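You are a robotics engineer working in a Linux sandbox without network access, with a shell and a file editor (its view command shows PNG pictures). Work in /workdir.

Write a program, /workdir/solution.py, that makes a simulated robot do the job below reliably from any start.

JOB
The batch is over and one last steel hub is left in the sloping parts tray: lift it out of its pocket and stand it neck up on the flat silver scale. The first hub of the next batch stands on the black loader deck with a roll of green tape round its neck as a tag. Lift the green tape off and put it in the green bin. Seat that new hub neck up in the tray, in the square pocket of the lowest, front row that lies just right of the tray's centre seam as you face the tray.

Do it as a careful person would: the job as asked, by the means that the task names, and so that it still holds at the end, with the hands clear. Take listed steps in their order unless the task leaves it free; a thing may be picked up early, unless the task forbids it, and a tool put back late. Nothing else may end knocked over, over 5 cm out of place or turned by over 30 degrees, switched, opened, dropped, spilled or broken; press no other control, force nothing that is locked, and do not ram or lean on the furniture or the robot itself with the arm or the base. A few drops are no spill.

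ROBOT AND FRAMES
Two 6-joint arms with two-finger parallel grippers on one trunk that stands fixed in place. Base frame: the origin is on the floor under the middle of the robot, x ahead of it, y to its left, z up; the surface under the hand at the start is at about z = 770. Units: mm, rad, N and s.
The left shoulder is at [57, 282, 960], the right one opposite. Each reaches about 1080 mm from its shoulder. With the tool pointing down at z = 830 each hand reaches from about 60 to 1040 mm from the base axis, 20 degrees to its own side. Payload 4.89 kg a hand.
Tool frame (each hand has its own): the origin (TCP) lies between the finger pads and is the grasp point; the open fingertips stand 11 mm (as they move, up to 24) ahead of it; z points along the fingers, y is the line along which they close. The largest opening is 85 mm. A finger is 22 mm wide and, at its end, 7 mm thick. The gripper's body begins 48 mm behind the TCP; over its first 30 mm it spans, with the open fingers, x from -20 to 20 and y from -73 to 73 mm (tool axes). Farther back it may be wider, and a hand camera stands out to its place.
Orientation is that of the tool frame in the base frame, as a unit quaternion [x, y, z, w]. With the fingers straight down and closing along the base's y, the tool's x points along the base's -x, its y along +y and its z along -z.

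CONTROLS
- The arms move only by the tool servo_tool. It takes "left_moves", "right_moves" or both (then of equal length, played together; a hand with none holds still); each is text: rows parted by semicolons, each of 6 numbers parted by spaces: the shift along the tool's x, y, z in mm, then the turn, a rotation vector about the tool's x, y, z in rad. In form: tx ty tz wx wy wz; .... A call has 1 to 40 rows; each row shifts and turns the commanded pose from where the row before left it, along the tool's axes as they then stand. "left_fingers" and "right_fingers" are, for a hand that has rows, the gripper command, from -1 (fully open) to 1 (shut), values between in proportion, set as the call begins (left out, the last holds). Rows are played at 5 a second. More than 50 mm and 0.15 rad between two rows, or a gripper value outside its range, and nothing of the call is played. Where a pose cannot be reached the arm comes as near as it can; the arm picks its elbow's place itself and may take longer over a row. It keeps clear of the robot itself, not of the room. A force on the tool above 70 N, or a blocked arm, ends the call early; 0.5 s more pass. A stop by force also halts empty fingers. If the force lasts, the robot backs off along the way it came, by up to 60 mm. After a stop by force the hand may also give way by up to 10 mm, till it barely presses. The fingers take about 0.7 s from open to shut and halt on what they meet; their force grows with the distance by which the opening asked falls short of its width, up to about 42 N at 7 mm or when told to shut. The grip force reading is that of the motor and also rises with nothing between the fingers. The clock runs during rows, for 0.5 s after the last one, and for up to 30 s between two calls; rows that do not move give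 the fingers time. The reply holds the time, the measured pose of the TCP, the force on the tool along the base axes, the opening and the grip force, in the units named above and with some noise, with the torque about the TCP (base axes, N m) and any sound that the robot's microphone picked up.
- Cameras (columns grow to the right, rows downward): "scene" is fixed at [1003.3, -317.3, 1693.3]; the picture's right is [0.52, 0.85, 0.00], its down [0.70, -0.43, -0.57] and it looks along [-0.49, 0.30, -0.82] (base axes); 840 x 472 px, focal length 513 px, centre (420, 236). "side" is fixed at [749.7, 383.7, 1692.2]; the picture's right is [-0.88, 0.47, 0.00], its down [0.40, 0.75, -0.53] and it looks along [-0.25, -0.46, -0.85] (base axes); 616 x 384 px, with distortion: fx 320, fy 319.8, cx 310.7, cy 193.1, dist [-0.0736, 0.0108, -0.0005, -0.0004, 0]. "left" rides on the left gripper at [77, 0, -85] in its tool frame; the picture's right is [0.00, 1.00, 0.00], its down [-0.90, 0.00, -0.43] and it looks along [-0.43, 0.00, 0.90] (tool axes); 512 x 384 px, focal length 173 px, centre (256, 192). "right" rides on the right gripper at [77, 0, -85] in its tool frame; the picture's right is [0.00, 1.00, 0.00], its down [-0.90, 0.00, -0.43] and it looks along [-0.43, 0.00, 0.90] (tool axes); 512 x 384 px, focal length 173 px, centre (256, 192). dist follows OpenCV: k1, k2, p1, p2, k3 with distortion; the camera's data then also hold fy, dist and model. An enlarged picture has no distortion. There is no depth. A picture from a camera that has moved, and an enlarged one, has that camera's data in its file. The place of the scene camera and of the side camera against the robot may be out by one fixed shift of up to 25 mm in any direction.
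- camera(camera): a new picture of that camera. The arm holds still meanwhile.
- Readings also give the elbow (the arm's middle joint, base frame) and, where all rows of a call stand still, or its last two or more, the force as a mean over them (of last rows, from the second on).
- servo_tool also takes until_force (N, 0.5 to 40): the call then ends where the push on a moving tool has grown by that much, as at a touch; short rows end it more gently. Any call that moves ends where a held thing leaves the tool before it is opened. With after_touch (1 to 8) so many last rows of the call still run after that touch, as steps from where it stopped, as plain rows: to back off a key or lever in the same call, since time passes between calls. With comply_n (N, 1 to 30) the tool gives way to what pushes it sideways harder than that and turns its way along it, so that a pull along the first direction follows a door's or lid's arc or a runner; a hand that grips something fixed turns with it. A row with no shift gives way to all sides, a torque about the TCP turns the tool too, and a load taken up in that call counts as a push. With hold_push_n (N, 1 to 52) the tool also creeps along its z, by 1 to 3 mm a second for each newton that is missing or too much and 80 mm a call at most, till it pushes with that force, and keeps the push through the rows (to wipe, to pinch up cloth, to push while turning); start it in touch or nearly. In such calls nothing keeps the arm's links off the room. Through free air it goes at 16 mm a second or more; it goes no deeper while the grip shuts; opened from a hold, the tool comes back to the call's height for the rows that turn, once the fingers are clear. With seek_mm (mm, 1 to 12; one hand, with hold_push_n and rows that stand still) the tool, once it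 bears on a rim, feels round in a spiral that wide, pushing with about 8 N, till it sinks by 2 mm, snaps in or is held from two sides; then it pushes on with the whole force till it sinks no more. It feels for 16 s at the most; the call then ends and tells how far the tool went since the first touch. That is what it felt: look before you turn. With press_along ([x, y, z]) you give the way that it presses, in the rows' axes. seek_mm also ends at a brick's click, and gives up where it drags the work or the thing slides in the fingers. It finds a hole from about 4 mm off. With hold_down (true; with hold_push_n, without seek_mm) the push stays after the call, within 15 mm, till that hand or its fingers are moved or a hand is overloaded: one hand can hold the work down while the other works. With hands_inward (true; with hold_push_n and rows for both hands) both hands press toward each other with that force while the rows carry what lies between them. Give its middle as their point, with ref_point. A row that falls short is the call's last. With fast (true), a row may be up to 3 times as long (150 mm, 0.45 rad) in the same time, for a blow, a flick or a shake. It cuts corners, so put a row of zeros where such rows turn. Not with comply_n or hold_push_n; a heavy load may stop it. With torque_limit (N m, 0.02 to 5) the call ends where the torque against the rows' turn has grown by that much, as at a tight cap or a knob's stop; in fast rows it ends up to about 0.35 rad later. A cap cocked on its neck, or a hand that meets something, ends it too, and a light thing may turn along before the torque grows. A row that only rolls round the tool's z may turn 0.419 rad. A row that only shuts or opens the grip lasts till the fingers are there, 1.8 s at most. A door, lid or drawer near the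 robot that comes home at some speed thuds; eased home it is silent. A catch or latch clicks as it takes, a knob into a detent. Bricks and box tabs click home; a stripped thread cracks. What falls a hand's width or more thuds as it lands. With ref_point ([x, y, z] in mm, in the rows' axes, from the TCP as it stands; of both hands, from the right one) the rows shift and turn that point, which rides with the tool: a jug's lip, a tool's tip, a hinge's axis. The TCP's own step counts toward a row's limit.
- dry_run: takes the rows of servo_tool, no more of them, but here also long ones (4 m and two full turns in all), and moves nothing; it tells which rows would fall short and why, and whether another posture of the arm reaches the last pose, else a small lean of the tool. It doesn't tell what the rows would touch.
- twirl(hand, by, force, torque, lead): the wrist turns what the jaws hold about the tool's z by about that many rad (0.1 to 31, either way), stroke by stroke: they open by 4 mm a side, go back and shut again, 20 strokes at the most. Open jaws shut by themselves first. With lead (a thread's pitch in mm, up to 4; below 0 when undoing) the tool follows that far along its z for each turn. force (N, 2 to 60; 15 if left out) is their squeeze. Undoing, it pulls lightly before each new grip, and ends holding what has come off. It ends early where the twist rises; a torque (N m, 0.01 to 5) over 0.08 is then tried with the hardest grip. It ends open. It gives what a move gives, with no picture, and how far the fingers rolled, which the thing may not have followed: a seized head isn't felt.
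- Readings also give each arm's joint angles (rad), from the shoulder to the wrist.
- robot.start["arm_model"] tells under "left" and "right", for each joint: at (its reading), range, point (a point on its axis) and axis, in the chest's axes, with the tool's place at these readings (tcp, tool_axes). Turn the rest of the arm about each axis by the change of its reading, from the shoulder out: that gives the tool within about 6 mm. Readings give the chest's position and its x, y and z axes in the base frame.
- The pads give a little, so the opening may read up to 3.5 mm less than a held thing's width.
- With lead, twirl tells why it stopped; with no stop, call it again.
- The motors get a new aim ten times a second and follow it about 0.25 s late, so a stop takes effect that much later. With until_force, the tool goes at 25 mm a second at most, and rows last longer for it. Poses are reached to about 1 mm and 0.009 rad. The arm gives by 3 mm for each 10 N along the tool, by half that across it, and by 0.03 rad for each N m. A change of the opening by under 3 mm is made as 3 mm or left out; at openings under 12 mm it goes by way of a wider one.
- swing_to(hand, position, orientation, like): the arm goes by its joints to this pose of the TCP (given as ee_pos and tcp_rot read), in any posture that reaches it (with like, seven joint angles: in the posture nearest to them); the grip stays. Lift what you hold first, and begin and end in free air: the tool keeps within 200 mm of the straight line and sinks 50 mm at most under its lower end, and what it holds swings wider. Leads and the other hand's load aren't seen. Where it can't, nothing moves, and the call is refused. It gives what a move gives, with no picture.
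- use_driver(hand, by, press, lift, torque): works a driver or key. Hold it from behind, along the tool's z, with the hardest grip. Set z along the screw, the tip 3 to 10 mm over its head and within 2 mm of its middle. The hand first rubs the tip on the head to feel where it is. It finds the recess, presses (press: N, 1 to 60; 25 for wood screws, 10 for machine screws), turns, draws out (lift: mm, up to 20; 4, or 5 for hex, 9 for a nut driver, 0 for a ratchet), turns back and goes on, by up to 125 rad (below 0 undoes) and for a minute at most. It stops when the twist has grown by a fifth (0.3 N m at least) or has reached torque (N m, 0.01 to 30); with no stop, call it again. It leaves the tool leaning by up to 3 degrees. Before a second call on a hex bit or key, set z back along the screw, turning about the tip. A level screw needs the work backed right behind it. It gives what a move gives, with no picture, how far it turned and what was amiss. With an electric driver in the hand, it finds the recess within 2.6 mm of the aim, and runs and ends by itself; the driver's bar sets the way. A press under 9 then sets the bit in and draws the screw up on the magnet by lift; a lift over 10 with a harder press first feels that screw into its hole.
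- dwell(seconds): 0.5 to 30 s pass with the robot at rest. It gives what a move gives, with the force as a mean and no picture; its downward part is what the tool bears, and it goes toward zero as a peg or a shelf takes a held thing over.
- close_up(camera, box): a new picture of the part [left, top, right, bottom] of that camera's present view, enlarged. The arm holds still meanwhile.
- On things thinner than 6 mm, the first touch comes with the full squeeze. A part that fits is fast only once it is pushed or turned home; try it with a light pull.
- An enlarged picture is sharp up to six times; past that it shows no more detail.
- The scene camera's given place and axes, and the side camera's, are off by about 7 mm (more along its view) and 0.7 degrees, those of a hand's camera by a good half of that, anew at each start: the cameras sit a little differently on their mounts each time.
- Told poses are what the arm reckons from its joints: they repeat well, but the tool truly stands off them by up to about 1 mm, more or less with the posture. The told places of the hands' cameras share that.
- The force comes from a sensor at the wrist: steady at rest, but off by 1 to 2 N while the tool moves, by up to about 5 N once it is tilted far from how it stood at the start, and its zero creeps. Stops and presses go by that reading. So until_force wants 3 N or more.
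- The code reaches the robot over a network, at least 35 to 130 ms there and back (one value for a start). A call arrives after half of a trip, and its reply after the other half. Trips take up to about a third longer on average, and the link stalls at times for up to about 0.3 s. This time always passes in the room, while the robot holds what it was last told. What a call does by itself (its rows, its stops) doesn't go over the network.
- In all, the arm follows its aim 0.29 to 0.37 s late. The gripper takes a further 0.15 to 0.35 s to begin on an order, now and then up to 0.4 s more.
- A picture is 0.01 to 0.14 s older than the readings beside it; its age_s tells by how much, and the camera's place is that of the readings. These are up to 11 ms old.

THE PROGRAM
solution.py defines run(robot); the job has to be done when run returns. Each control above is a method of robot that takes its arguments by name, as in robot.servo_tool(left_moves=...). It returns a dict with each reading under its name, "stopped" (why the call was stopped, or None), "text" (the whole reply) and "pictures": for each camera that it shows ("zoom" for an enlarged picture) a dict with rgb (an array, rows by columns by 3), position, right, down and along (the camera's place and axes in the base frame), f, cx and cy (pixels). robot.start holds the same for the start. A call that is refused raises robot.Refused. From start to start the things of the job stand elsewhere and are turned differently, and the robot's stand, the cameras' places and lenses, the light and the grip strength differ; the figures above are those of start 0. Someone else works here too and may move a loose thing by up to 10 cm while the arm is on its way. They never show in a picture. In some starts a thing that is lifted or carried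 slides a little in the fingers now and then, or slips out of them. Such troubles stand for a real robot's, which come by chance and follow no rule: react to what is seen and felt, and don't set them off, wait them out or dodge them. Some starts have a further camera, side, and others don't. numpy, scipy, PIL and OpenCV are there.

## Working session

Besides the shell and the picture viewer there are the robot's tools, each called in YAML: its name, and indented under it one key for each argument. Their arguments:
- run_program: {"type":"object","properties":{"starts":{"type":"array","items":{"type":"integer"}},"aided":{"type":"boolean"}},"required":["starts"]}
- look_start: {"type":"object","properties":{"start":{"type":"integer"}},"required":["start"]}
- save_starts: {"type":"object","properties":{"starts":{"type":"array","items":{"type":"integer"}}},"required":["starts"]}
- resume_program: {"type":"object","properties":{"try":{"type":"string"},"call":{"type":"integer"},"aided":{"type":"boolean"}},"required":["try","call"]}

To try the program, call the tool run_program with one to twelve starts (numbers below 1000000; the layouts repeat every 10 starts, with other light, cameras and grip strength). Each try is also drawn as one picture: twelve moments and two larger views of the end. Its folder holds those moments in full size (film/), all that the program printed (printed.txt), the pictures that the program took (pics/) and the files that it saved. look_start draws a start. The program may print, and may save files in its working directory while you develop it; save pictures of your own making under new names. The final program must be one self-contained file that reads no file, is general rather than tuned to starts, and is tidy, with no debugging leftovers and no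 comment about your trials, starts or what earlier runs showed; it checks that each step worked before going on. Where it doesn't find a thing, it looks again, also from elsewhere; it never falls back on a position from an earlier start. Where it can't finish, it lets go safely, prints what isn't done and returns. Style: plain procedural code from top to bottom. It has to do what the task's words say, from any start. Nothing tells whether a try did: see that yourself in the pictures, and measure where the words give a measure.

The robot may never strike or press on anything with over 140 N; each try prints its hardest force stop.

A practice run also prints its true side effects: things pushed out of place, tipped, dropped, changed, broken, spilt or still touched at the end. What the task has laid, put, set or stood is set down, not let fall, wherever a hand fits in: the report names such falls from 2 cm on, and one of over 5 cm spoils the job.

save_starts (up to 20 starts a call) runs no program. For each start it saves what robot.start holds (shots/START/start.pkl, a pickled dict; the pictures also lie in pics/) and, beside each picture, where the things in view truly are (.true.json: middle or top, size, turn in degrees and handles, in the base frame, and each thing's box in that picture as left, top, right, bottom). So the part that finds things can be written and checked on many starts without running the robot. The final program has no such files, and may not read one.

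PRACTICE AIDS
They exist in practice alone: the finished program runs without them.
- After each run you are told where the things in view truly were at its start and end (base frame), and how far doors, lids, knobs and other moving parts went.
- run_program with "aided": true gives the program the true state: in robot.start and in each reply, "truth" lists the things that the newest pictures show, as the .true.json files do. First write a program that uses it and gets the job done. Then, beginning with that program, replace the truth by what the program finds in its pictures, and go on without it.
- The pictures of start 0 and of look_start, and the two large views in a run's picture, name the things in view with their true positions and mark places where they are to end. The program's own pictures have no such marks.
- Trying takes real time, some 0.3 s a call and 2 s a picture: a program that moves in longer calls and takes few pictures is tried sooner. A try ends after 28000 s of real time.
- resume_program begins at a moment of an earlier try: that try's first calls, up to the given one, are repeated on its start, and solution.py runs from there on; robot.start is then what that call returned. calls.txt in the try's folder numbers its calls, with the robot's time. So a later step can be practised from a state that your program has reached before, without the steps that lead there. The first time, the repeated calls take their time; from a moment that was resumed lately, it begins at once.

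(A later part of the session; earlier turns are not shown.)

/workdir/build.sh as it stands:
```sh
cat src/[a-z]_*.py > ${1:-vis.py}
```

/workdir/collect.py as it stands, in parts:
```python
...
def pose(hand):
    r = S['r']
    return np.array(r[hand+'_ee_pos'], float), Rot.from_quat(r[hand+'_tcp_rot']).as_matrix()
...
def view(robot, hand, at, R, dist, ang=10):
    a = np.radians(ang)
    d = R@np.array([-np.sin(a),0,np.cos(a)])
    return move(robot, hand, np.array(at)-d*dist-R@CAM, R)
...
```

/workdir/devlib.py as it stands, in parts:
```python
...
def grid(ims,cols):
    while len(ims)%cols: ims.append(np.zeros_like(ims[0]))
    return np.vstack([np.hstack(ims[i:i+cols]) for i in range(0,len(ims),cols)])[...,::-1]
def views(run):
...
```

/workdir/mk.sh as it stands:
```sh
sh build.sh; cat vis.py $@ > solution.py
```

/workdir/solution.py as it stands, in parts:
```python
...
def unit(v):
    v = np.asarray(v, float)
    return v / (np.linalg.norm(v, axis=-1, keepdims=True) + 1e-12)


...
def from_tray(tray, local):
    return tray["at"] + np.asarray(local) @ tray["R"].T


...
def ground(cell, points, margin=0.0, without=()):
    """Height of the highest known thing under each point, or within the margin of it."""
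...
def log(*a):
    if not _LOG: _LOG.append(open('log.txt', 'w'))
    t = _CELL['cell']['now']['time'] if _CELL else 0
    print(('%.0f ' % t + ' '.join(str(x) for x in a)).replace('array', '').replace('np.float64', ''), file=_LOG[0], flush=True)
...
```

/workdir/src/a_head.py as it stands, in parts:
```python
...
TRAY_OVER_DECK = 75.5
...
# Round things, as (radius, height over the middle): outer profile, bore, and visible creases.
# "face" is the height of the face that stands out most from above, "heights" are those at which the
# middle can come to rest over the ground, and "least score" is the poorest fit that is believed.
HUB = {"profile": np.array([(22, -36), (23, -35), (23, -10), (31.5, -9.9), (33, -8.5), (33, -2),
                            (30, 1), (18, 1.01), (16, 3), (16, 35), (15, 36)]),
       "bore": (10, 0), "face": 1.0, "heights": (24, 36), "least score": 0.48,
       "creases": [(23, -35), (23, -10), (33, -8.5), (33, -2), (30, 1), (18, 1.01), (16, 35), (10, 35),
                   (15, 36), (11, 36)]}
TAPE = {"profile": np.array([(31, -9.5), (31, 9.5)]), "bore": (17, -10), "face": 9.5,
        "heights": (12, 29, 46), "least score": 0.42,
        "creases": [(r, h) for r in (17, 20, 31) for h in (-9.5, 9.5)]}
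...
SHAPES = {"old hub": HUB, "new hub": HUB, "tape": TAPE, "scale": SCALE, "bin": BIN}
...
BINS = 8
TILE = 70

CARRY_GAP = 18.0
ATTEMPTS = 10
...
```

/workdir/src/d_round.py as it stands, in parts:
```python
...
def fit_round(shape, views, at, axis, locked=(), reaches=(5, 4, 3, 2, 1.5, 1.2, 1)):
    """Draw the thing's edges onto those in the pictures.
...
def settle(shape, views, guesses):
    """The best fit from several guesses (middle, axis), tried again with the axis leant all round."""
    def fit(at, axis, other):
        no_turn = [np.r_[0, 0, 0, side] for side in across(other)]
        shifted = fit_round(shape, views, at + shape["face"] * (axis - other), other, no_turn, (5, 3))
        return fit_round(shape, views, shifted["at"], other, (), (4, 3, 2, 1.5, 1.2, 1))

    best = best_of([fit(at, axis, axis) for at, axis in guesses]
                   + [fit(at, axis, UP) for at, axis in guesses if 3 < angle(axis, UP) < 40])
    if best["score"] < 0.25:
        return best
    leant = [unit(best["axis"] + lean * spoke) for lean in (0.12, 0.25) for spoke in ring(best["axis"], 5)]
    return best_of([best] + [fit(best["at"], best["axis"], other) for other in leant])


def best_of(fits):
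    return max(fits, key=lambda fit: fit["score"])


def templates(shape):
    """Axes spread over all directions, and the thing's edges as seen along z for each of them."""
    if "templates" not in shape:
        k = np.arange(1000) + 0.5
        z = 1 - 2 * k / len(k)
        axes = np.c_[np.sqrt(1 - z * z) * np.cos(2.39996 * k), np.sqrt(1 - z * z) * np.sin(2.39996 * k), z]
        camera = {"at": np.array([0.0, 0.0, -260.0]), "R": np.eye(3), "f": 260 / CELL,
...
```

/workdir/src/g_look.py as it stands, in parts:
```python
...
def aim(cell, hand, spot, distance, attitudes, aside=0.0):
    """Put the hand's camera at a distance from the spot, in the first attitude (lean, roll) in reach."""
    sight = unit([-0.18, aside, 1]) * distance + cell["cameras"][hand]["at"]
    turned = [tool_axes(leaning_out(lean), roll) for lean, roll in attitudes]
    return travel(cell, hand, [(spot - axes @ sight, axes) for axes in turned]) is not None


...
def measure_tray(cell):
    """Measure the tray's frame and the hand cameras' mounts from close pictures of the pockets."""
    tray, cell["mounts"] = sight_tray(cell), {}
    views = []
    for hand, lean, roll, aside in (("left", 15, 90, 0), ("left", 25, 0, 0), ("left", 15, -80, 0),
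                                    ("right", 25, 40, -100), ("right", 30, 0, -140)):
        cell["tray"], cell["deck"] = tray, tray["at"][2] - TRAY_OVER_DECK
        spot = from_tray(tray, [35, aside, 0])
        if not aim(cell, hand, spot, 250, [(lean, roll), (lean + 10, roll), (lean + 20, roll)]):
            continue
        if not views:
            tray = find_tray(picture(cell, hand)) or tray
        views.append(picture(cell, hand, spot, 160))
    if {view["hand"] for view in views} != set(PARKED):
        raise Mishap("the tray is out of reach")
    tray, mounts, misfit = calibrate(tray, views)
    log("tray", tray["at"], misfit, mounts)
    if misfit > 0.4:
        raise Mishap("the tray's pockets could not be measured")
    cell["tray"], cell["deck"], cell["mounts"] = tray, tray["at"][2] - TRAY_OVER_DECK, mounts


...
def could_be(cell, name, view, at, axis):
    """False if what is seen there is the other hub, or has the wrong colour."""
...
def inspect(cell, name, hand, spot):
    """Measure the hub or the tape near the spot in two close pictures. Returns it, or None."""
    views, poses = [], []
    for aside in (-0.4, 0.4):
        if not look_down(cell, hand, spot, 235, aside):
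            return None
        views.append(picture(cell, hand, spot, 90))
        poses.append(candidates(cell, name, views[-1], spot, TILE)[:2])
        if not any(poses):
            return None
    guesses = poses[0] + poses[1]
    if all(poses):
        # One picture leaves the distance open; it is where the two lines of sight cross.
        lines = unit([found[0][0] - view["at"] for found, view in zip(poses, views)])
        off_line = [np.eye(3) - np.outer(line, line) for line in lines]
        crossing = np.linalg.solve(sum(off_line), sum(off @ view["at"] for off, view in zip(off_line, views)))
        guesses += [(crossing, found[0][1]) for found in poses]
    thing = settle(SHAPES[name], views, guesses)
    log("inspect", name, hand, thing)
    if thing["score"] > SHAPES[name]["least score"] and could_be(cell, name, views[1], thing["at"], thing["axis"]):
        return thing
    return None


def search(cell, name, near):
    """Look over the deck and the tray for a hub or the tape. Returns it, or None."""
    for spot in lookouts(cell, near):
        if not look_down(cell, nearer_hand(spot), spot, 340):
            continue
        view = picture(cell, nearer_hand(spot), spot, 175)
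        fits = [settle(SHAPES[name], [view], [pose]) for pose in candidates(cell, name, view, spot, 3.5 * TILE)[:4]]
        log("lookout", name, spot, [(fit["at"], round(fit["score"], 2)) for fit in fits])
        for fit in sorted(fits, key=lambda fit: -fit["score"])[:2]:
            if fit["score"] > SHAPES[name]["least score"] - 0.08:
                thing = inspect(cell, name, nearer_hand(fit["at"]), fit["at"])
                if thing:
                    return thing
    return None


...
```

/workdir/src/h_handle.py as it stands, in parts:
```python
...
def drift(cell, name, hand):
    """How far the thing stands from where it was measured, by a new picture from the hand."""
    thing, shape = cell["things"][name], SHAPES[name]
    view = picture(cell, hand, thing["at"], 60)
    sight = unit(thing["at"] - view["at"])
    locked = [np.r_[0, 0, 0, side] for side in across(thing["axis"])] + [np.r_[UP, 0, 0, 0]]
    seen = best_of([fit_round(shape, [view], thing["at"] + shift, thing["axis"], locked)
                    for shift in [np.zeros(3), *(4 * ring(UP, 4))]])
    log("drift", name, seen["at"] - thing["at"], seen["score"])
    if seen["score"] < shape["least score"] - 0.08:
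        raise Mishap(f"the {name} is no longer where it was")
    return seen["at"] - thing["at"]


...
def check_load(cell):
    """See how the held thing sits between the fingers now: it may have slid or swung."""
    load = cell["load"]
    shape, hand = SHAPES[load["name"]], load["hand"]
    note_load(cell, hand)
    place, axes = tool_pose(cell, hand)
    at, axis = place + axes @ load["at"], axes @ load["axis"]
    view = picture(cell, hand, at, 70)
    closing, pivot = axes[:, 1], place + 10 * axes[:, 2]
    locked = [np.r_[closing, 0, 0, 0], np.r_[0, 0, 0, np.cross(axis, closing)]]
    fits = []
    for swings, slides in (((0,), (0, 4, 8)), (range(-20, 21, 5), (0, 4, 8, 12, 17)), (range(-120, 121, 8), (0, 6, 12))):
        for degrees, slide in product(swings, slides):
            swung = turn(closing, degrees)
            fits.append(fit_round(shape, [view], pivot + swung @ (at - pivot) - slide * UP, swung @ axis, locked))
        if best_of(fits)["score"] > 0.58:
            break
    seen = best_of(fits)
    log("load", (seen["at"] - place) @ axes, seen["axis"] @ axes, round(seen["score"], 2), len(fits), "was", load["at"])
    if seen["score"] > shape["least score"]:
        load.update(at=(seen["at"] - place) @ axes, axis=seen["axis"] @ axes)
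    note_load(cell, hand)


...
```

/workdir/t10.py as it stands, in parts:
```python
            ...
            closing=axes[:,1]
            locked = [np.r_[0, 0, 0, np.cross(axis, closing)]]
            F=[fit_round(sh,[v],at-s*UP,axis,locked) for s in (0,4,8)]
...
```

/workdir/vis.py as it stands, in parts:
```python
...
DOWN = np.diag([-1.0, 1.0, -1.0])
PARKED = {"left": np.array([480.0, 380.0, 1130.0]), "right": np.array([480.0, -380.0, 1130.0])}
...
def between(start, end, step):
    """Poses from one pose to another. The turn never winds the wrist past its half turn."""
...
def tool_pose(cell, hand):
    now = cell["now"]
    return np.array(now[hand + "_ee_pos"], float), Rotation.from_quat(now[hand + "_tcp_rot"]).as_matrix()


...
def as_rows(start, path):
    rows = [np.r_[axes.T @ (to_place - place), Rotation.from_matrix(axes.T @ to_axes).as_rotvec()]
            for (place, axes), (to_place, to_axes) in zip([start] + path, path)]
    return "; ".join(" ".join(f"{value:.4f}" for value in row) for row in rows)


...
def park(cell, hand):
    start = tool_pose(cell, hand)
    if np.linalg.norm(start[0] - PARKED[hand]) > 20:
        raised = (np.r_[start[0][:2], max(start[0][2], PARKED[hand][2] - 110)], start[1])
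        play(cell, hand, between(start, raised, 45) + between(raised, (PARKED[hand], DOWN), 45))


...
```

View /workdir/v/a.png

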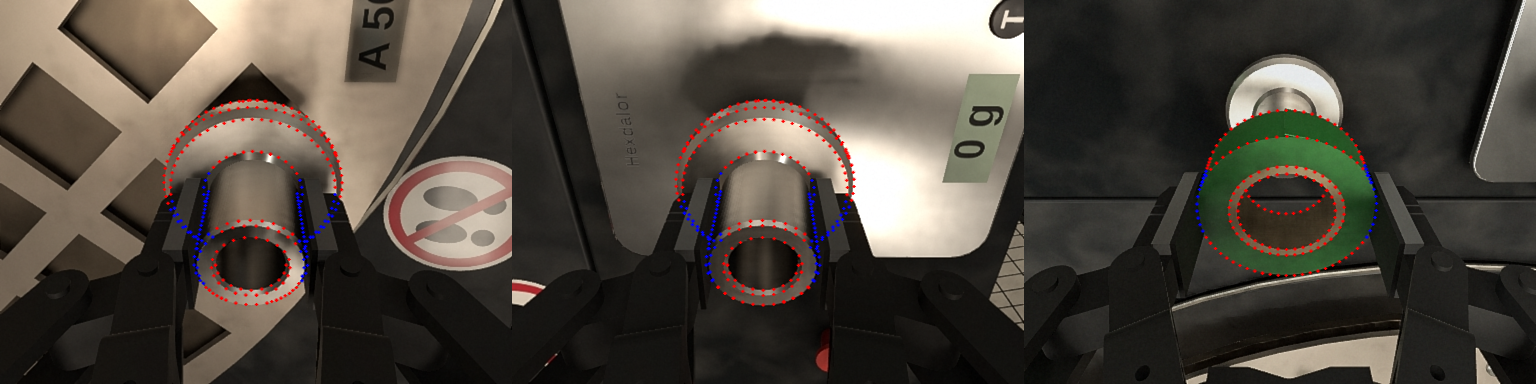

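```bash
cd /workdir && python - <<'E'
def sub(f,a,b,n=1):
    s=open(f).read()
    assert s.count(a)>=1,(f,a)
    open(f,'w').write(s.replace(a,b))
sub('src/a_head.py','''# "face" is the height of the face that stands out most from above, "heights" are those at which the
# middle can come to rest over the ground, and "least score" is the poorest fit that is believed.
''','''# "face" is the height of the face that stands out most from above, and "heights" are those at which
# the middle can come to rest over the ground.
''')
sub('src/a_head.py',''' "least score": 0.48,''','')
sub('src/a_head.py','''"face": 9.5,
        "heights": (12, 29, 46), "least score": 0.42,''','''"face": 9.5, "heights": (12, 29, 46),''')
sub('src/a_head.py','''TILE = 70
''','''TILE = 70
LEAST_SCORE = 0.4
''')
sub('src/d_round.py','''def best_of(fits):
    return max(fits, key=lambda fit: fit["score"])
''','''def best_of(fits):
    return max(fits, key=lambda fit: fit["score"])


def is_borne_out(shape, views, thing):
    """True if each picture by itself shows the thing in very nearly this pose."""
    scores = [fit_round(shape, [view], thing["at"], thing["axis"], (), (2, 1.5, 1.2, 1))["score"] for view in views]
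    log("borne out", np.array(scores))
    return min(scores) > LEAST_SCORE
''')
sub('src/d_round.py','''best["score"] < 0.25''','''best["score"] < LEAST_SCORE / 2''')
sub('src/g_look.py','''    if thing["score"] > SHAPES[name]["least score"] and could_be(cell, name, views[1], thing["at"], thing["axis"]):''',
'''    if is_borne_out(SHAPES[name], views, thing) and could_be(cell, name, views[1], thing["at"], thing["axis"]):''')
sub('src/g_look.py','''fit["score"] > SHAPES[name]["least score"] - 0.08''','''fit["score"] > 0.8 * LEAST_SCORE''')
sub('src/g_look.py','''    for hand, lean, roll, aside in (("left", 15, 90, 0), ("left", 25, 0, 0), ("left", 15, -80, 0),
                                    ("right", 25, 40, -100), ("right", 30, 0, -140)):
        cell["tray"], cell["deck"] = tray, tray["at"][2] - TRAY_OVER_DECK
        spot = from_tray(tray, [35, aside, 0])
        if not aim(cell, hand, spot, 250, [(lean, roll), (lean + 10, roll), (lean + 20, roll)]):
''','''    for hand, lean, roll, aside, y in (("left", 15, 90, 0, 0), ("left", 20, 0, -0.5, 0), ("left", 20, 0, 0.5, 0),
                                       ("left", 15, -80, 0, 0), ("right", 25, 40, 0, -100),
                                       ("right", 30, 0, 0.5, -100)):
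        cell["tray"], cell["deck"] = tray, tray["at"][2] - TRAY_OVER_DECK
        spot = from_tray(tray, [35, y, 0])
        if not aim(cell, hand, spot, 250, [(lean + more, roll) for more in (0, 10, 20)], aside):
''')
sub('src/h_handle.py','''    sight = unit(thing["at"] - view["at"])
''','')
sub('src/h_handle.py','''    if seen["score"] < shape["least score"] - 0.08:''','''    if not is_borne_out(shape, [view], seen):''')
sub('src/h_handle.py','''    locked = [np.r_[closing, 0, 0, 0], np.r_[0, 0, 0, np.cross(axis, closing)]]''','''    locked = [np.r_[0, 0, 0, np.cross(axis, closing)]]''')
sub('src/h_handle.py','''> 0.58:''','''> LEAST_SCORE + 0.1:''')
sub('src/h_handle.py','''seen["score"] > shape["least score"]''','''seen["score"] > LEAST_SCORE''')
E
grep -n "least score" src/*; sh build.sh; sh build.sh solution.py
```

```text
(no output)
```

run_program:
  starts: [24,25,26,27,28,29]

```text
start 24: the program ran to its end; ended at 230 s after 147 calls; force stops 0; side effects: none; picture: runs/010_start24/film.png
truly, at the start (base frame, mm): steel hub middle [827.0, 266.0, 866.0], turned 180.0 degrees; parts scale pan top [528.0, 180.0, 788.0], turned -90.0 degrees; insulating tape middle [560.0, -30.0, 816.0], turned -90.0 degrees; green parts bin middle [467.0, -381.0, 810.0], turned 81.0 degrees; steel hub middle [560.0, -30.0, 806.0], turned -90.0 degrees; middle front tray pocket top [839.0, 54.0, 832.0], turned -46.0 degrees; parts scale middle [510.0, 180.0, 779.0], turned -90.0 degrees; parts scale tare button middle [424.0, 125.0, 789.0], slid to -0.0 (shut 0.0, open 2.0); red bore plug middle [480.0, 360.0, 787.0], turned -90.0 degrees
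truly, at the end (base frame, mm): steel hub middle [529.0, 176.0, 824.0], turned 180.0 degrees; parts scale pan top [528.0, 180.0, 788.0], turned -90.0 degrees; insulating tape middle [473.0, -381.0, 783.0], turned -9.0 degrees; green parts bin middle [467.0, -381.0, 810.0], turned 81.0 degrees; steel hub middle [830.0, 54.0, 867.0], turned -90.0 degrees; middle front tray pocket top [839.0, 54.0, 832.0], turned -46.0 degrees; red bore plug middle [480.0, 360.0, 787.0], turned -90.0 degrees; parts scale middle [510.0, 180.0, 779.0], turned -90.0 degrees; parts scale tare button middle [424.0, 125.0, 789.0], slid to -0.0 (shut 0.0, open 2.0)
truly, parts that move: parts scale tare button slides from 0 (shut) to 2 (open) mm: -0 at the start, -0 to -0 on the way, -0 at the end
The job is done.

start 25: the program ran to its end; ended at 232 s after 147 calls; force stops 0; side effects: none; picture: runs/010_start25/film.png
truly, at the start (base frame, mm): steel hub middle [827.0, 266.0, 866.0], turned 180.0 degrees; parts scale pan top [528.0, 180.0, 788.0], turned -90.0 degrees; insulating tape middle [560.0, -30.0, 816.0], turned -90.0 degrees; green parts bin middle [572.0, -261.0, 810.0], turned 64.0 degrees; steel hub middle [560.0, -30.0, 806.0], turned -90.0 degrees; middle front tray pocket top [839.0, 54.0, 832.0], turned -46.0 degrees; parts scale middle [510.0, 180.0, 779.0], turned -90.0 degrees; parts scale tare button middle [424.0, 125.0, 789.0], slid to -0.0 (shut 0.0, open 2.0); red bore plug middle [480.0, 360.0, 787.0], turned -90.0 degrees
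truly, at the end (base frame, mm): steel hub middle [530.0, 176.0, 824.0], turned -180.0 degrees; parts scale pan top [528.0, 180.0, 788.0], turned -90.0 degrees; insulating tape middle [577.0, -256.0, 783.0], turned -27.0 degrees; green parts bin middle [572.0, -261.0, 810.0], turned 64.0 degrees; steel hub middle [830.0, 53.0, 867.0], turned -90.0 degrees; middle front tray pocket top [839.0, 54.0, 832.0], turned -46.0 degrees; red bore plug middle [480.0, 360.0, 787.0], turned -90.0 degrees; parts scale middle [510.0, 180.0, 779.0], turned -90.0 degrees; parts scale tare button middle [424.0, 125.0, 789.0], slid to -0.0 (shut 0.0, open 2.0)
truly, parts that move: parts scale tare button slides from 0 (shut) to 2 (open) mm: -0 at the start, -0 to -0 on the way, -0 at the end
The job is done.

start 26: the program ran to its end; ended at 435 s after 303 calls; force stops 4, the hardest at 77 N; side effects: none; picture: runs/010_start26/film.png
truly, at the start (base frame, mm): steel hub middle [827.0, 266.0, 866.0], turned -180.0 degrees; parts scale pan top [528.0, 180.0, 788.0], turned -90.0 degrees; insulating tape middle [560.0, -30.0, 816.0], turned -90.0 degrees; green parts bin middle [638.0, -375.0, 810.0], turned -22.0 degrees; steel hub middle [560.0, -30.0, 806.0], turned -90.0 degrees; middle front tray pocket top [839.0, 54.0, 832.0], turned -46.0 degrees; red bore plug middle [480.0, 360.0, 787.0], turned -90.0 degrees; parts scale middle [510.0, 180.0, 779.0], turned -90.0 degrees; parts scale tare button middle [424.0, 125.0, 789.0], slid to -0.0 (shut 0.0, open 2.0)
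truly, at the end (base frame, mm): steel hub middle [645.0, 272.0, 806.0], turned 180.0 degrees; parts scale pan top [528.0, 180.0, 788.0], turned -90.0 degrees; insulating tape middle [560.0, -30.0, 816.0], turned -90.0 degrees; green parts bin middle [638.0, -375.0, 810.0], turned -22.0 degrees; steel hub middle [560.0, -30.0, 806.0], turned -90.0 degrees; middle front tray pocket top [839.0, 54.0, 832.0], turned -46.0 degrees; parts scale middle [510.0, 180.0, 779.0], turned -90.0 degrees; red bore plug middle [480.0, 360.0, 787.0], turned -90.0 degrees; parts scale tare button middle [424.0, 125.0, 789.0], slid to -0.0 (shut 0.0, open 2.0)
truly, parts that move: parts scale tare button slides from 0 (shut) to 2 (open) mm: -0 at the start, -0 to -0 on the way, -0 at the end
Starting over with the old hub: the right hand cannot carry the old hub there
Starting over with the old hub: the left arm was stopped (stopped in row 4 (left hand): the force on the tool passed its limit at 76 N (the readings are from after the stop) (hand on the other arm); the commanded pose is now the measured one)
Starting over with the old hub: the right hand cannot carry the old hub there
Starting over with the old hub: the left arm was stopped (stopped in row 4 (left hand): the force on the tool passed its limit at 77 N (the readings are from after the stop) (hand on the other arm); the commanded pose is now the measured one)
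Starting over with the old hub: the right hand cannot carry the old hub there
Starting over with the old hub: the left arm was stopped (stopped in row 4 (left hand): the force on the tool passed its limit at 77 N (the readings are from after the stop) (hand on the other arm); the commanded pose is now the measured one)
Starting over with the old hub: the right hand cannot carry the old hub there
Starting over with the old hub: the left arm was stopped (stopped in row 4 (left hand): the force on the tool passed its limit at 75 N (the readings are from after the stop) (hand on the other arm); the commanded pose is now the measured one)
Starting over with the old hub: the right hand cannot carry the old hub there
Stopped: the right hand cannot carry the old hub there
Not done: stand the old hub on the scale; put the tape in the bin; seat the new hub in its pocket

start 27: the program ran to its end; ended at 267 s after 173 calls; force stops 0; side effects: none; picture: runs/010_start27/film.png
truly, at the start (base frame, mm): steel hub middle [877.0, 266.0, 866.0], turned -180.0 degrees; parts scale pan top [578.0, 180.0, 788.0], turned -90.0 degrees; insulating tape middle [610.0, -30.0, 816.0], turned -90.0 degrees; green parts bin middle [686.0, -244.0, 810.0], turned 105.0 degrees; steel hub middle [610.0, -30.0, 806.0], turned -90.0 degrees; middle front tray pocket top [889.0, 54.0, 832.0], turned -46.0 degrees; parts scale middle [560.0, 180.0, 779.0], turned -90.0 degrees; parts scale tare button middle [474.0, 125.0, 789.0], slid to -0.0 (shut 0.0, open 2.0); red bore plug middle [530.0, 360.0, 787.0], turned -90.0 degrees
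truly, at the end (base frame, mm): steel hub middle [578.0, 180.0, 824.0], turned -176.0 degrees; parts scale pan top [578.0, 180.0, 788.0], turned -90.0 degrees; insulating tape middle [686.0, -244.0, 783.0], turned -175.0 degrees; green parts bin middle [686.0, -244.0, 810.0], turned 105.0 degrees; steel hub middle [880.0, 54.0, 867.0], turned -90.0 degrees; middle front tray pocket top [889.0, 54.0, 832.0], turned -46.0 degrees; red bore plug middle [530.0, 360.0, 787.0], turned -90.0 degrees; parts scale middle [560.0, 180.0, 779.0], turned -90.0 degrees; parts scale tare button middle [474.0, 125.0, 789.0], slid to -0.0 (shut 0.0, open 2.0)
truly, parts that move: parts scale tare button slides from 0 (shut) to 2 (open) mm: -0 at the start, -0 to -0 on the way, -0 at the end
Starting over with the old hub: the old hub slipped out of the fingers
The job is done.

start 28: the program ran to its end; ended at 608 s after 413 calls; force stops 0; side effects: none; picture: runs/010_start28/film.png
truly, at the start (base frame, mm): steel hub middle [877.0, 266.0, 866.0], turned -180.0 degrees; parts scale pan top [578.0, 180.0, 788.0], turned -90.0 degrees; insulating tape middle [610.0, -30.0, 816.0], turned -90.0 degrees; green parts bin middle [509.0, -242.0, 810.0], turned -98.0 degrees; steel hub middle [610.0, -30.0, 806.0], turned -90.0 degrees; middle front tray pocket top [889.0, 54.0, 832.0], turned -46.0 degrees; parts scale middle [560.0, 180.0, 779.0], turned -90.0 degrees; red bore plug middle [530.0, 360.0, 787.0], turned -90.0 degrees; parts scale tare button middle [474.0, 125.0, 789.0], slid to -0.0 (shut 0.0, open 2.0)
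truly, at the end (base frame, mm): steel hub middle [696.0, 291.0, 806.0], turned -177.0 degrees; parts scale pan top [578.0, 180.0, 788.0], turned -90.0 degrees; insulating tape middle [610.0, -30.0, 816.0], turned -90.0 degrees; green parts bin middle [509.0, -242.0, 810.0], turned -98.0 degrees; steel hub middle [610.0, -30.0, 806.0], turned -90.0 degrees; middle front tray pocket top [889.0, 54.0, 832.0], turned -46.0 degrees; parts scale middle [560.0, 180.0, 779.0], turned -90.0 degrees; red bore plug middle [530.0, 360.0, 787.0], turned -90.0 degrees; parts scale tare button middle [474.0, 125.0, 789.0], slid to -0.0 (shut 0.0, open 2.0)
truly, parts that move: parts scale tare button slides from 0 (shut) to 2 (open) mm: -0 at the start, -0 to -0 on the way, -0 at the end
Starting over with the old hub: the old hub is no longer where it was
Stopped: the old hub is no longer where it was
Not done: stand the old hub on the scale; put the tape in the bin; seat the new hub in its pocket

start 29: the program ran to its end; ended at 584 s after 442 calls; force stops 0; side effects: none; picture: runs/010_start29/film.png
truly, at the start (base frame, mm): steel hub middle [827.0, 316.0, 866.0], turned -180.0 degrees; parts scale pan top [528.0, 230.0, 788.0], turned -90.0 degrees; insulating tape middle [560.0, 20.0, 816.0], turned -90.0 degrees; green parts bin middle [491.0, -162.0, 810.0], turned -44.0 degrees; steel hub middle [560.0, 20.0, 806.0], turned -90.0 degrees; middle front tray pocket top [839.0, 104.0, 832.0], turned -46.0 degrees; parts scale middle [510.0, 230.0, 779.0], turned -90.0 degrees; parts scale tare button middle [424.0, 175.0, 789.0], slid to -0.0 (shut 0.0, open 2.0); red bore plug middle [480.0, 410.0, 787.0], turned -90.0 degrees
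truly, at the end (base frame, mm): steel hub middle [645.0, 340.0, 806.0], turned 180.0 degrees; parts scale pan top [528.0, 230.0, 788.0], turned -90.0 degrees; insulating tape middle [560.0, 20.0, 816.0], turned -90.0 degrees; green parts bin middle [491.0, -162.0, 810.0], turned -44.0 degrees; steel hub middle [560.0, 20.0, 806.0], turned -90.0 degrees; middle front tray pocket top [839.0, 104.0, 832.0], turned -46.0 degrees; parts scale middle [510.0, 230.0, 779.0], turned -90.0 degrees; red bore plug middle [480.0, 410.0, 787.0], turned -90.0 degrees; parts scale tare button middle [424.0, 175.0, 789.0], slid to -0.0 (shut 0.0, open 2.0)
truly, parts that move: parts scale tare button slides from 0 (shut) to 2 (open) mm: -0 at the start, -0 to -0 on the way, -0 at the end
Stopped: the old hub would not stay in its place
Not done: stand the old hub on the scale; put the tape in the bin; seat the new hub in its pocket
```

```bash
cd /workdir && head -40 runs/010_start26/log.txt | cut -c1-190; echo; head -24 runs/010_start29/log.txt | cut -c1-190; echo; head -20 runs/010_start28/log.txt | cut -c1-190
```

```text
30 tray [835.1  110.5  844.66] 0.13814935678163934 {'left': ([-3.92, -0.64, -0.19, -0.  ,  0.  ,  0.  ]), 'right': ([ 2.32,  1.69,  6.41, -0.  , -0.  , -0.  ])}
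30 survey {'scale': ([ 287.1 , -387.5 ,  787.16]), 'tape': ([557.42, -22.36, 817.16]), 'new hub': ([557.42, -22.36, 807.16]), 'small thing 3': ([479.52, 359.92, 769.16]), 'small thing 4': ([
38 lookout old hub [835.1  110.5  844.66] [(([826.93, 266.21, 865.96]), 0.5), (([898.95, 253.61, 928.62]), 0.25), (([897.53, -33.  , 930.39]), 0.27), (([838.37, 300.44, 833.19]), 0.21)]
58 inspect old hub left {'at': ([827.46, 266.66, 864.71]), 'axis': ([-0.26, -0.  ,  0.97]), 'score': 0.6922331142585716}
58 borne out [0.73 0.69]
58 ways 7
71 drift old hub [-0.12  0.11  0.  ] 0.6862333510503985
71 borne out [0.72]
75 drift old hub [-0.22  0.2   0.  ] 0.587503120859157
75 borne out [0.7]
79 closed 31.9 32 21.4
83 weight 7.16
83 load [ 0.5   0.27 27.06] [-0.02  0.   -1.  ] 0.63 3 was [-0.55  0.36 27.81]
85 load [ 0.07  0.64 27.18] [-0.02  0.   -1.  ] 0.69 3 was [ 0.5   0.27 27.06]
91 set down 18.922295769691686 18.799999999999955
111 inspect old hub right {'at': ([644.68, 270.74, 803.07]), 'axis': ([ 0.02, -0.01,  1.  ]), 'score': 0.4927350074015794}
111 borne out [0.66 0.69]
111 ways 7
119 drift old hub [ 0.   -0.48  0.  ] 0.4636103412279133
119 borne out [0.72]
123 drift old hub [-0.12 -0.55  0.01] 0.4912654328639922
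123 borne out [0.75]
129 closed 31.9 32 20.9
132 weight 6.359999999999999
132 load [ 0.68  0.54 26.02] [-0.   -0.01 -1.  ] 0.56 3 was [ 0.31 -0.31 27.92]
132 MISHAP the right hand cannot carry the old hub there
151 lookout old hub [644.85 270.12 769.16] [(([644.01, 270.37, 806.72]), 0.51), (([668.62, 336.29, 816.67]), 0.32), (([644.01, 270.37, 806.72]), 0.51), (([692.71, 345.22, 784.32]), 0.27)]
163 MISHAP the left arm was stopped (stopped in row 4 (left hand): the force on the tool passed its limit at 76 N (the readings are from after the stop) (hand on the other arm); the commande
183 inspect old hub right {'at': ([644.64, 271.2 , 802.99]), 'axis': ([ 0.01, -0.01,  1.  ]), 'score': 0.5316920521642227}
183 borne out [0.66 0.69]
183 ways 7
191 drift old hub [ 0.15 -0.3   0.01] 0.4520493867909135
191 borne out [0.72]
195 drift old hub [ 0.14 -0.56  0.01] 0.4872246570748155
195 borne out [0.73]
200 closed 31.9 32 20.9
203 weight 7.42
203 load [ 1.17  0.44 25.75] [-0.01  0.   -1.  ] 0.65 3 was [ 0.16  0.36 28.01]
203 MISHAP the right hand cannot carry the old hub there
222 lookout old hub [644.66 269.91 769.16] [(([643.71, 270.47, 806.61]), 0.53), (([668.77, 336.2 , 816.45]), 0.34), (([643.7 , 270.47, 806.63]), 0.53), (([693.52, 345.37, 783.36]), 0.31)]

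29 tray [834.86 158.74 845.18] 0.19231588326666588 {'left': ([2.14, 0.44, 3.04, 0.  , 0.  , 0.  ]), 'right': ([ 2.55,  3.52,  2.87, -0.01, -0.  , -0.  ])}
29 survey {'scale': ([ 286.86, -367.26,  787.68]), 'bin': ([ 490.86, -167.26,  849.68]), 'tape': ([557.37,  21.9 , 817.68]), 'new hub': ([557.37,  21.9 , 807.68]), 'small thing 4': ([479.56,
37 lookout old hub [834.86 158.74 845.18] [(([826.86, 314.44, 866.22]), 0.5), (([898.95, 302.58, 929.29]), 0.25), (([906.09,  16.31, 925.36]), 0.27), (([966.11, -42.5 , 916.63]), 0.3)]
56 inspect old hub left {'at': ([827.11, 314.71, 865.42]), 'axis': ([-0.26,  0.  ,  0.97]), 'score': 0.6822273203979554}
56 borne out [0.69 0.66]
56 ways 7
68 drift old hub [0.23 0.5  0.  ] 0.6794889595355501
68 borne out [0.71]
72 drift old hub [0.4  0.68 0.  ] 0.5487955062929422
72 borne out [0.67]
77 closed 31.9 32 43.9
80 weight 7.930000000000001
80 load [ 0.29 -0.05 26.02] [-0.01  0.01 -1.  ] 0.61 3 was [-0.46 -0.34 26.71]
82 load [ 0.32  0.31 26.42] [-0.01  0.01 -1.  ] 0.66 3 was [ 0.29 -0.05 26.02]
88 set down 17.017224204721856 17.0
100 lookout old hub [645.18 318.64 769.68] [(([643.73, 318.43, 811.1 ]), 0.41), (([648.83, 318.57, 778.65]), 0.42), (([691.19, 382.74, 821.26]), 0.38), (([694.53, 390.53, 813.99]), 0.31)]
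114 inspect old hub left {'at': ([644.75, 319.01, 807.07]), 'axis': ([0., 0., 1.]), 'score': 0.385563334383778}
114 borne out [0.7  0.11]
122 inspect old hub left {'at': ([682.34, 367.39, 805.77]), 'axis': ([0.01, 0.  , 1.  ]), 'score': 0.5741125170728584}
122 borne out [0.56 0.57]
122 ways 7
133 drift old hub [0.2  0.41 0.  ] 0.6967971585414628
133 borne out [0.7]
137 drift old hub [0.45 0.59 0.  ] 0.6941050694642269

33 tray [885.28 109.1  846.01] 0.2023380346571219 {'left': ([ 1.6 , -0.96, -2.8 ,  0.  ,  0.  ,  0.  ]), 'right': ([-1.53, -1.27, -6.82,  0.  , -0.01, -0.  ])}
33 survey {'scale': ([ 305.28, -416.9 ,  788.51]), 'tape': ([607.22, -23.9 , 818.51]), 'new hub': ([607.22, -23.9 , 808.51]), 'small thing 3': ([531.4 , 359.7 , 770.51]), 'bin': ([ 513.28, -
43 lookout old hub [885.28 109.1  846.01] [(([877.1 , 264.52, 867.92]), 0.43), (([961.25, -37.05, 919.38]), 0.26), (([771.65, 314.56, 797.13]), 0.33), (([1016.66,  -92.23,  917.65]), 0.31)]
62 inspect old hub left {'at': ([877.56, 265.03, 866.96]), 'axis': ([-0.26, -0.  ,  0.97]), 'score': 0.6157946558358384}
62 borne out [0.61 0.61]
62 ways 7
76 drift old hub [ 0.03 -0.19 -0.  ] 0.6130570688383102
76 borne out [0.63]
80 drift old hub [0.01 0.07 0.  ] 0.6442668300241345
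80 borne out [0.63]
85 closed 32.0 32 29.5
89 weight 7.72
89 load [ 0.94 -0.97 26.51] [-0.01 -0.   -1.  ] 0.58 3 was [ 0.35 -0.11 26.81]
91 load [ 1.14 -0.78 26.57] [-0.01 -0.   -1.  ] 0.65 3 was [ 0.94 -0.97 26.51]
98 set down 18.39314352995632 18.0
119 inspect old hub right {'at': ([694.35, 270.83, 804.59]), 'axis': ([-0.  ,  0.01,  1.  ]), 'score': 0.513072233543628}
119 borne out [0.67 0.68]
119 ways 7
133 drift old hub [ 0.49 -0.32  0.01] 0.5118784723660461
133 borne out [0.69]
```

```bash
cd /workdir && head -60 runs/010_start26/calls.txt | tail -40 | cut -c1-170
```

```text
21 27.6 s servo_tool
22 27.7 s close_up
23 27.8 s dry_run
24 30.1 s servo_tool
25 30.2 s close_up
26 34.7 s servo_tool
27 34.7 s dry_run
28 38.5 s servo_tool
29 38.5 s close_up
30 51.7 s dry_run
31 54.6 s servo_tool
32 54.7 s close_up
33 55.8 s dry_run
34 58.1 s servo_tool
35 58.2 s close_up
36 64.6 s servo_tool
37 64.6 s dry_run
38 64.7 s dry_run
39 64.8 s dry_run
40 64.9 s dry_run
41 65.0 s dry_run
42 65.1 s dry_run
43 65.2 s dry_run
44 65.2 s dry_run
45 69.0 s servo_tool
46 70.9 s servo_tool
47 71.0 s close_up
48 74.7 s servo_tool
49 74.8 s close_up
50 76.4 s servo_tool
51 77.7 s servo_tool
52 79.4 s servo_tool
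53 81.9 s servo_tool
54 83.2 s servo_tool
55 83.3 s close_up
56 83.5 s dry_run
57 85.2 s servo_tool
58 85.3 s close_up
59 85.5 s dry_run
60 89.0 s servo_tool
```

```bash
cd /workdir && tail -12 runs/010_start28/log.txt | cut -c1-170; echo; sed -n 84,112p runs/010_start26/calls.txt | cut -c1-100 | tr '\n' ';'; cat > t11.py <<'E'
from devlib import *
ims=[]
for run in ('010_start26','010_start29'):
    V=views(run); ims+=[V[0]['rgb'],V[1]['rgb']]
cv2.imwrite('v/a.png',grid(ims,2))
E
python t11.py; ls runs/010_start26 runs/010_start26/film; grep -n -i -E "mishap|load|weight|closed" runs/010_start27/log.txt | cut -c1-160
```

```text
550 lookout old hub [695.09 288.46 770.51] [(([694.46, 289.13, 809.99]), 0.42), (([694.52, 289.11, 809.06]), 0.41), (([699.26, 289.66, 779.72]), 0.41), (([748.44, 343.1 ,
565 inspect old hub left {'at': ([694.98, 289.39, 807.07]), 'axis': ([ 0., -0.,  1.]), 'score': 0.59549346529793}
565 borne out [0.58 0.63]
565 ways 7
578 drift old hub [-0.08 -0.25  0.  ] 0.6632383704768936
578 borne out [0.67]
582 drift old hub [ 0.19 -0.47  0.  ] 0.6923853474555842
582 borne out [0.69]
587 closed 32.0 32 29.8
591 weight 7.42
591 load [-0.54 -0.95 26.44] [-0. -0. -1.] 0.67 3 was [-0.54 -0.29 26.64]
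595 set down 18.581676873376068 17.800000000000068

84 130.7 s servo_tool;85 132.0 s servo_tool;86 132.1 s close_up;87 132.3 s dry_run;88 132.4 s dry_run;89 132.5 s dry_run;90 135.0 s servo_tool;91 136.7 s servo_tool;92 139.0 s servo_tool;93 140.7 s servo_tool;94 142.0 s servo_tool;95 143.3 s servo_tool;96 146.9 s dwell;97 147.0 s dry_run;98 147.1 s dry_run;99 147.2 s dry_run;100 147.2 s dry_run;101 147.3 s dry_run;102 148.2 s servo_tool;103 148.3 s dry_run;104 148.4 s dry_run;105 150.9 s servo_tool;106 151.0 s close_up;107 161.2 s servo_tool;108 161.3 s dry_run;109 161.4 s dry_run;110 162.7 s servo_tool;111 164.6 s servo_tool;112 165.9 s servo_tool;runs/010_start26:
calls.txt
film
film.png
log.txt
pics
printed.txt
solution.py
views.pkl

runs/010_start26/film:
00_0s.png
01_28s.png
02_58s.png
03_82s.png
04_101s.png
05_131s.png
06_161s.png
07_206s.png
08_244s.png
09_302s.png
10_354s.png
11_435s.png
11:76 closed 32.0 32 31.4
12:79 weight 7.37
13:79 load [ 0.16 -0.74 27.16] [-0.01 -0.   -1.  ] 0.62 3 was [-0.36  0.23 27.23]
14:82 MISHAP the old hub slipped out of the fingers
22:113 closed 32.0 32 30.8
23:116 weight 7.82
24:116 load [ 0.03 -0.72 27.85] [-0.01 -0.   -1.  ] 0.64 3 was [ 0.16  0.18 27.52]
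27:121 load [ 0.23 -0.7  27.23] [-0.01 -0.   -1.  ] 0.58 3 was [ 0.03 -0.72 27.85]
40:166 closed 62.0 62 30.5
41:171 weight 0.55
42:171 load [-0.28 -0.97 12.41] [-0.01 -0.   -1.  ] 0.76 3 was [-0.44  0.26 12.53]
57:226 closed 32.0 32 30.9
58:229 weight 7.04
59:229 load [-0.02 -0.49 26.82] [-0.  0. -1.] 0.63 3 was [-0.37  0.18 26.78]
60:234 load [-0.39 -0.54 27.41] [-0.01  0.   -1.  ] 0.57 3 was [-0.02 -0.49 26.82]
```

View /workdir/v/a.png

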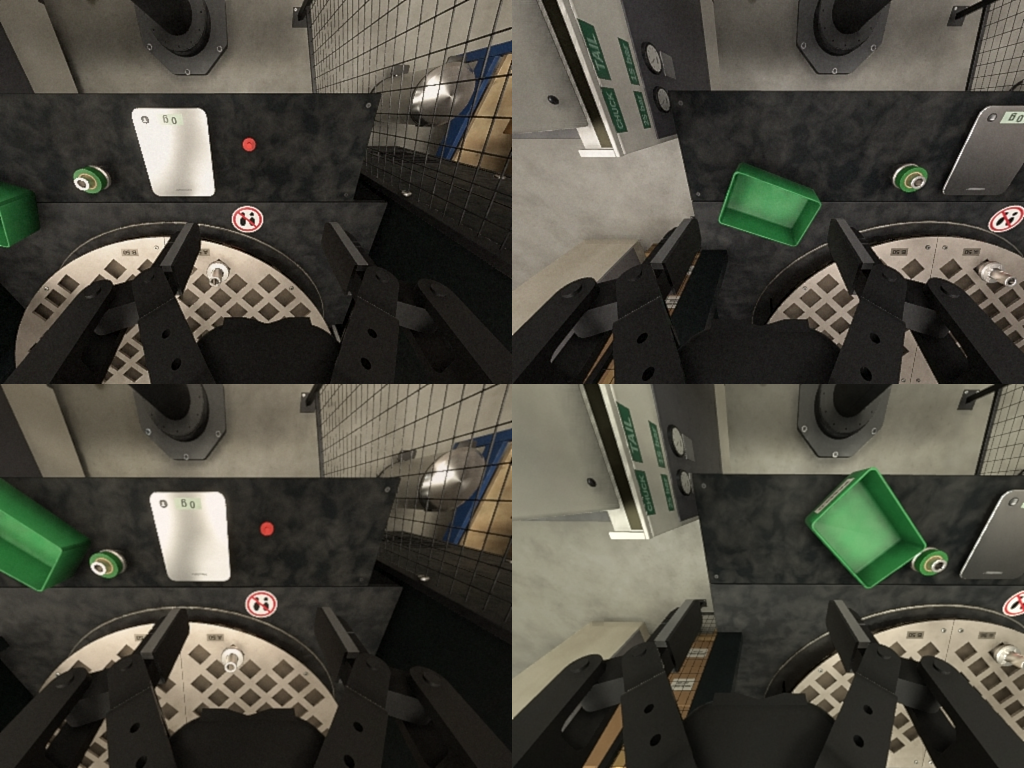

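View /workdir/runs/010_start26/film.png

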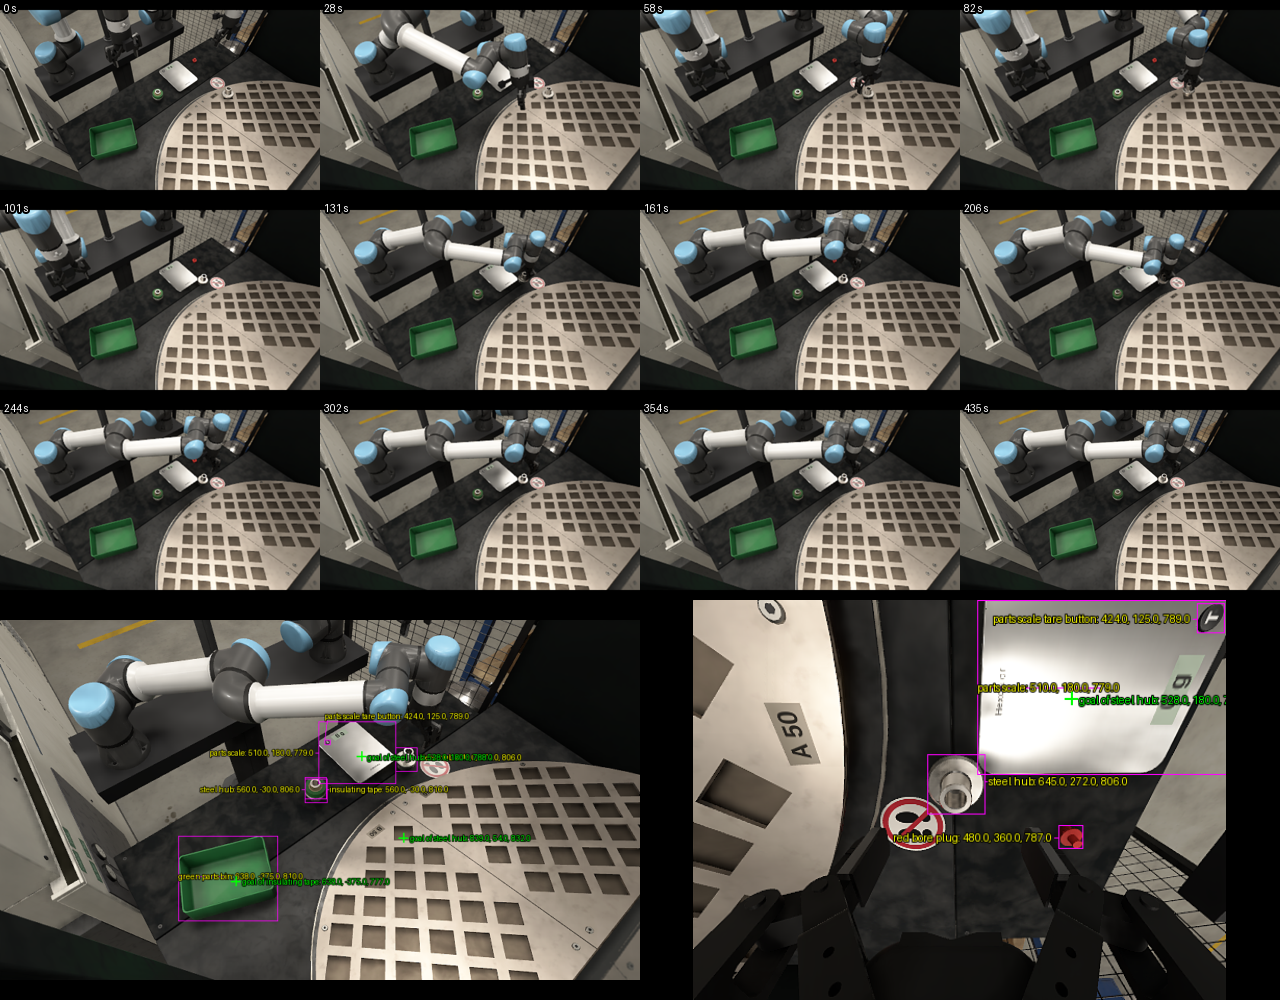

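```bash
cd /workdir && cat > tests/parkq.py <<'E'


def run(robot):
    cell = {"robot": robot, "now": robot.start, "things": {}, "mounts": {}, "load": None}
    cell["now"] = robot.dwell(seconds=0.5)
    print(cell["now"]["right_ee_pos"], cell["now"]["right_joint angles"], cell["now"]["left_ee_pos"])
    start = tool_pose(cell, "right")
    raised = (np.r_[start[0][:2], 1020], start[1])
    for path in (between(start, raised, 45) + between(raised, (PARKED["right"], DOWN), 45), between(start, (PARKED["right"], DOWN), 45)):
        print(robot.dry_run(right_moves=as_rows(start, path))["text"][:500])
    park(cell, "right")
    print(cell["now"]["text"][:700])
E
sh mk.sh tests/parkq.py
```

```text
(no output)
```

resume_program:
  try: "runs/010_start26"
  call: 101

```text
start 26: the program ran to its end; ended at 149 s after 4 calls; force stops 0; side effects: none; picture: runs/011_start26/film.png
truly, at the start (base frame, mm): steel hub middle [827.0, 266.0, 866.0], turned -180.0 degrees; parts scale pan top [528.0, 180.0, 788.0], turned -90.0 degrees; insulating tape middle [560.0, -30.0, 816.0], turned -90.0 degrees; green parts bin middle [638.0, -375.0, 810.0], turned -22.0 degrees; steel hub middle [560.0, -30.0, 806.0], turned -90.0 degrees; middle front tray pocket top [839.0, 54.0, 832.0], turned -46.0 degrees; red bore plug middle [480.0, 360.0, 787.0], turned -90.0 degrees; parts scale middle [510.0, 180.0, 779.0], turned -90.0 degrees; parts scale tare button middle [424.0, 125.0, 789.0], slid to -0.0 (shut 0.0, open 2.0)
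truly, at the end (base frame, mm): steel hub middle [645.0, 270.0, 806.0], turned 180.0 degrees; parts scale pan top [528.0, 180.0, 788.0], turned -90.0 degrees; insulating tape middle [560.0, -30.0, 816.0], turned -90.0 degrees; green parts bin middle [638.0, -375.0, 810.0], turned -22.0 degrees; steel hub middle [560.0, -30.0, 806.0], turned -90.0 degrees; middle front tray pocket top [839.0, 54.0, 832.0], turned -46.0 degrees; parts scale middle [510.0, 180.0, 779.0], turned -90.0 degrees; red bore plug middle [480.0, 360.0, 787.0], turned -90.0 degrees; parts scale tare button middle [424.0, 125.0, 789.0], slid to -0.0 (shut 0.0, open 2.0)
truly, parts that move: parts scale tare button slides from 0 (shut) to 2 (open) mm: -0 at the start, -0 to -0 on the way, -0 at the end
[645.2, 267.4, 914.3] [0.71, 1.318, 0.0, 0.019, 1.333, 1.55, -0.859] [480.1, 380.1, 1130.3]
right hand would fall short: row 1, 2, 3 (row 1: joint 3 at its end (1 is at the shoulder); short by 24.0 mm and 0.0 rad; another posture of the arm reaches the last pose)
every row is in reach
time: 149.5
left_ee_pos: [480.0, 380.0, 1130.4]
left_tcp_rot: [-0.001, 1.0, 0.0, -0.003]
left_wrist_force: [-0.2, -0.4, 0.3]
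left_moment: [0.05, -0.04, 0.01]
left_gripper_width: 85.3
left_gripper_force: 0.0
left_joint angles: [-0.229, -0.215, 0.0, 1.792, 1.573, 1.571, -0.227]
left_elbow: [-27.0, 393.0, 1375.0]
right_ee_pos: [644.7, 266.6, 925.7]
right_tcp_rot: [-0.707, 0.707, 0.011, 0.003]
right_wrist_force: [0.7, 0.1, -0.6]
right_moment: [-0.01, 0.1, -0.02]
right_gripper_width: 85.3
right_gripper_force: 0.0
right_joint angles: [0.71, 1.3, 0.0, 0.03, 1.333, 1.548, -0.86]
right_elbow: [366.0, -148.1, 1074.1]
right hand out of reach, approached as far as the arm can: row 1 (row 1: joint 3 at i
```

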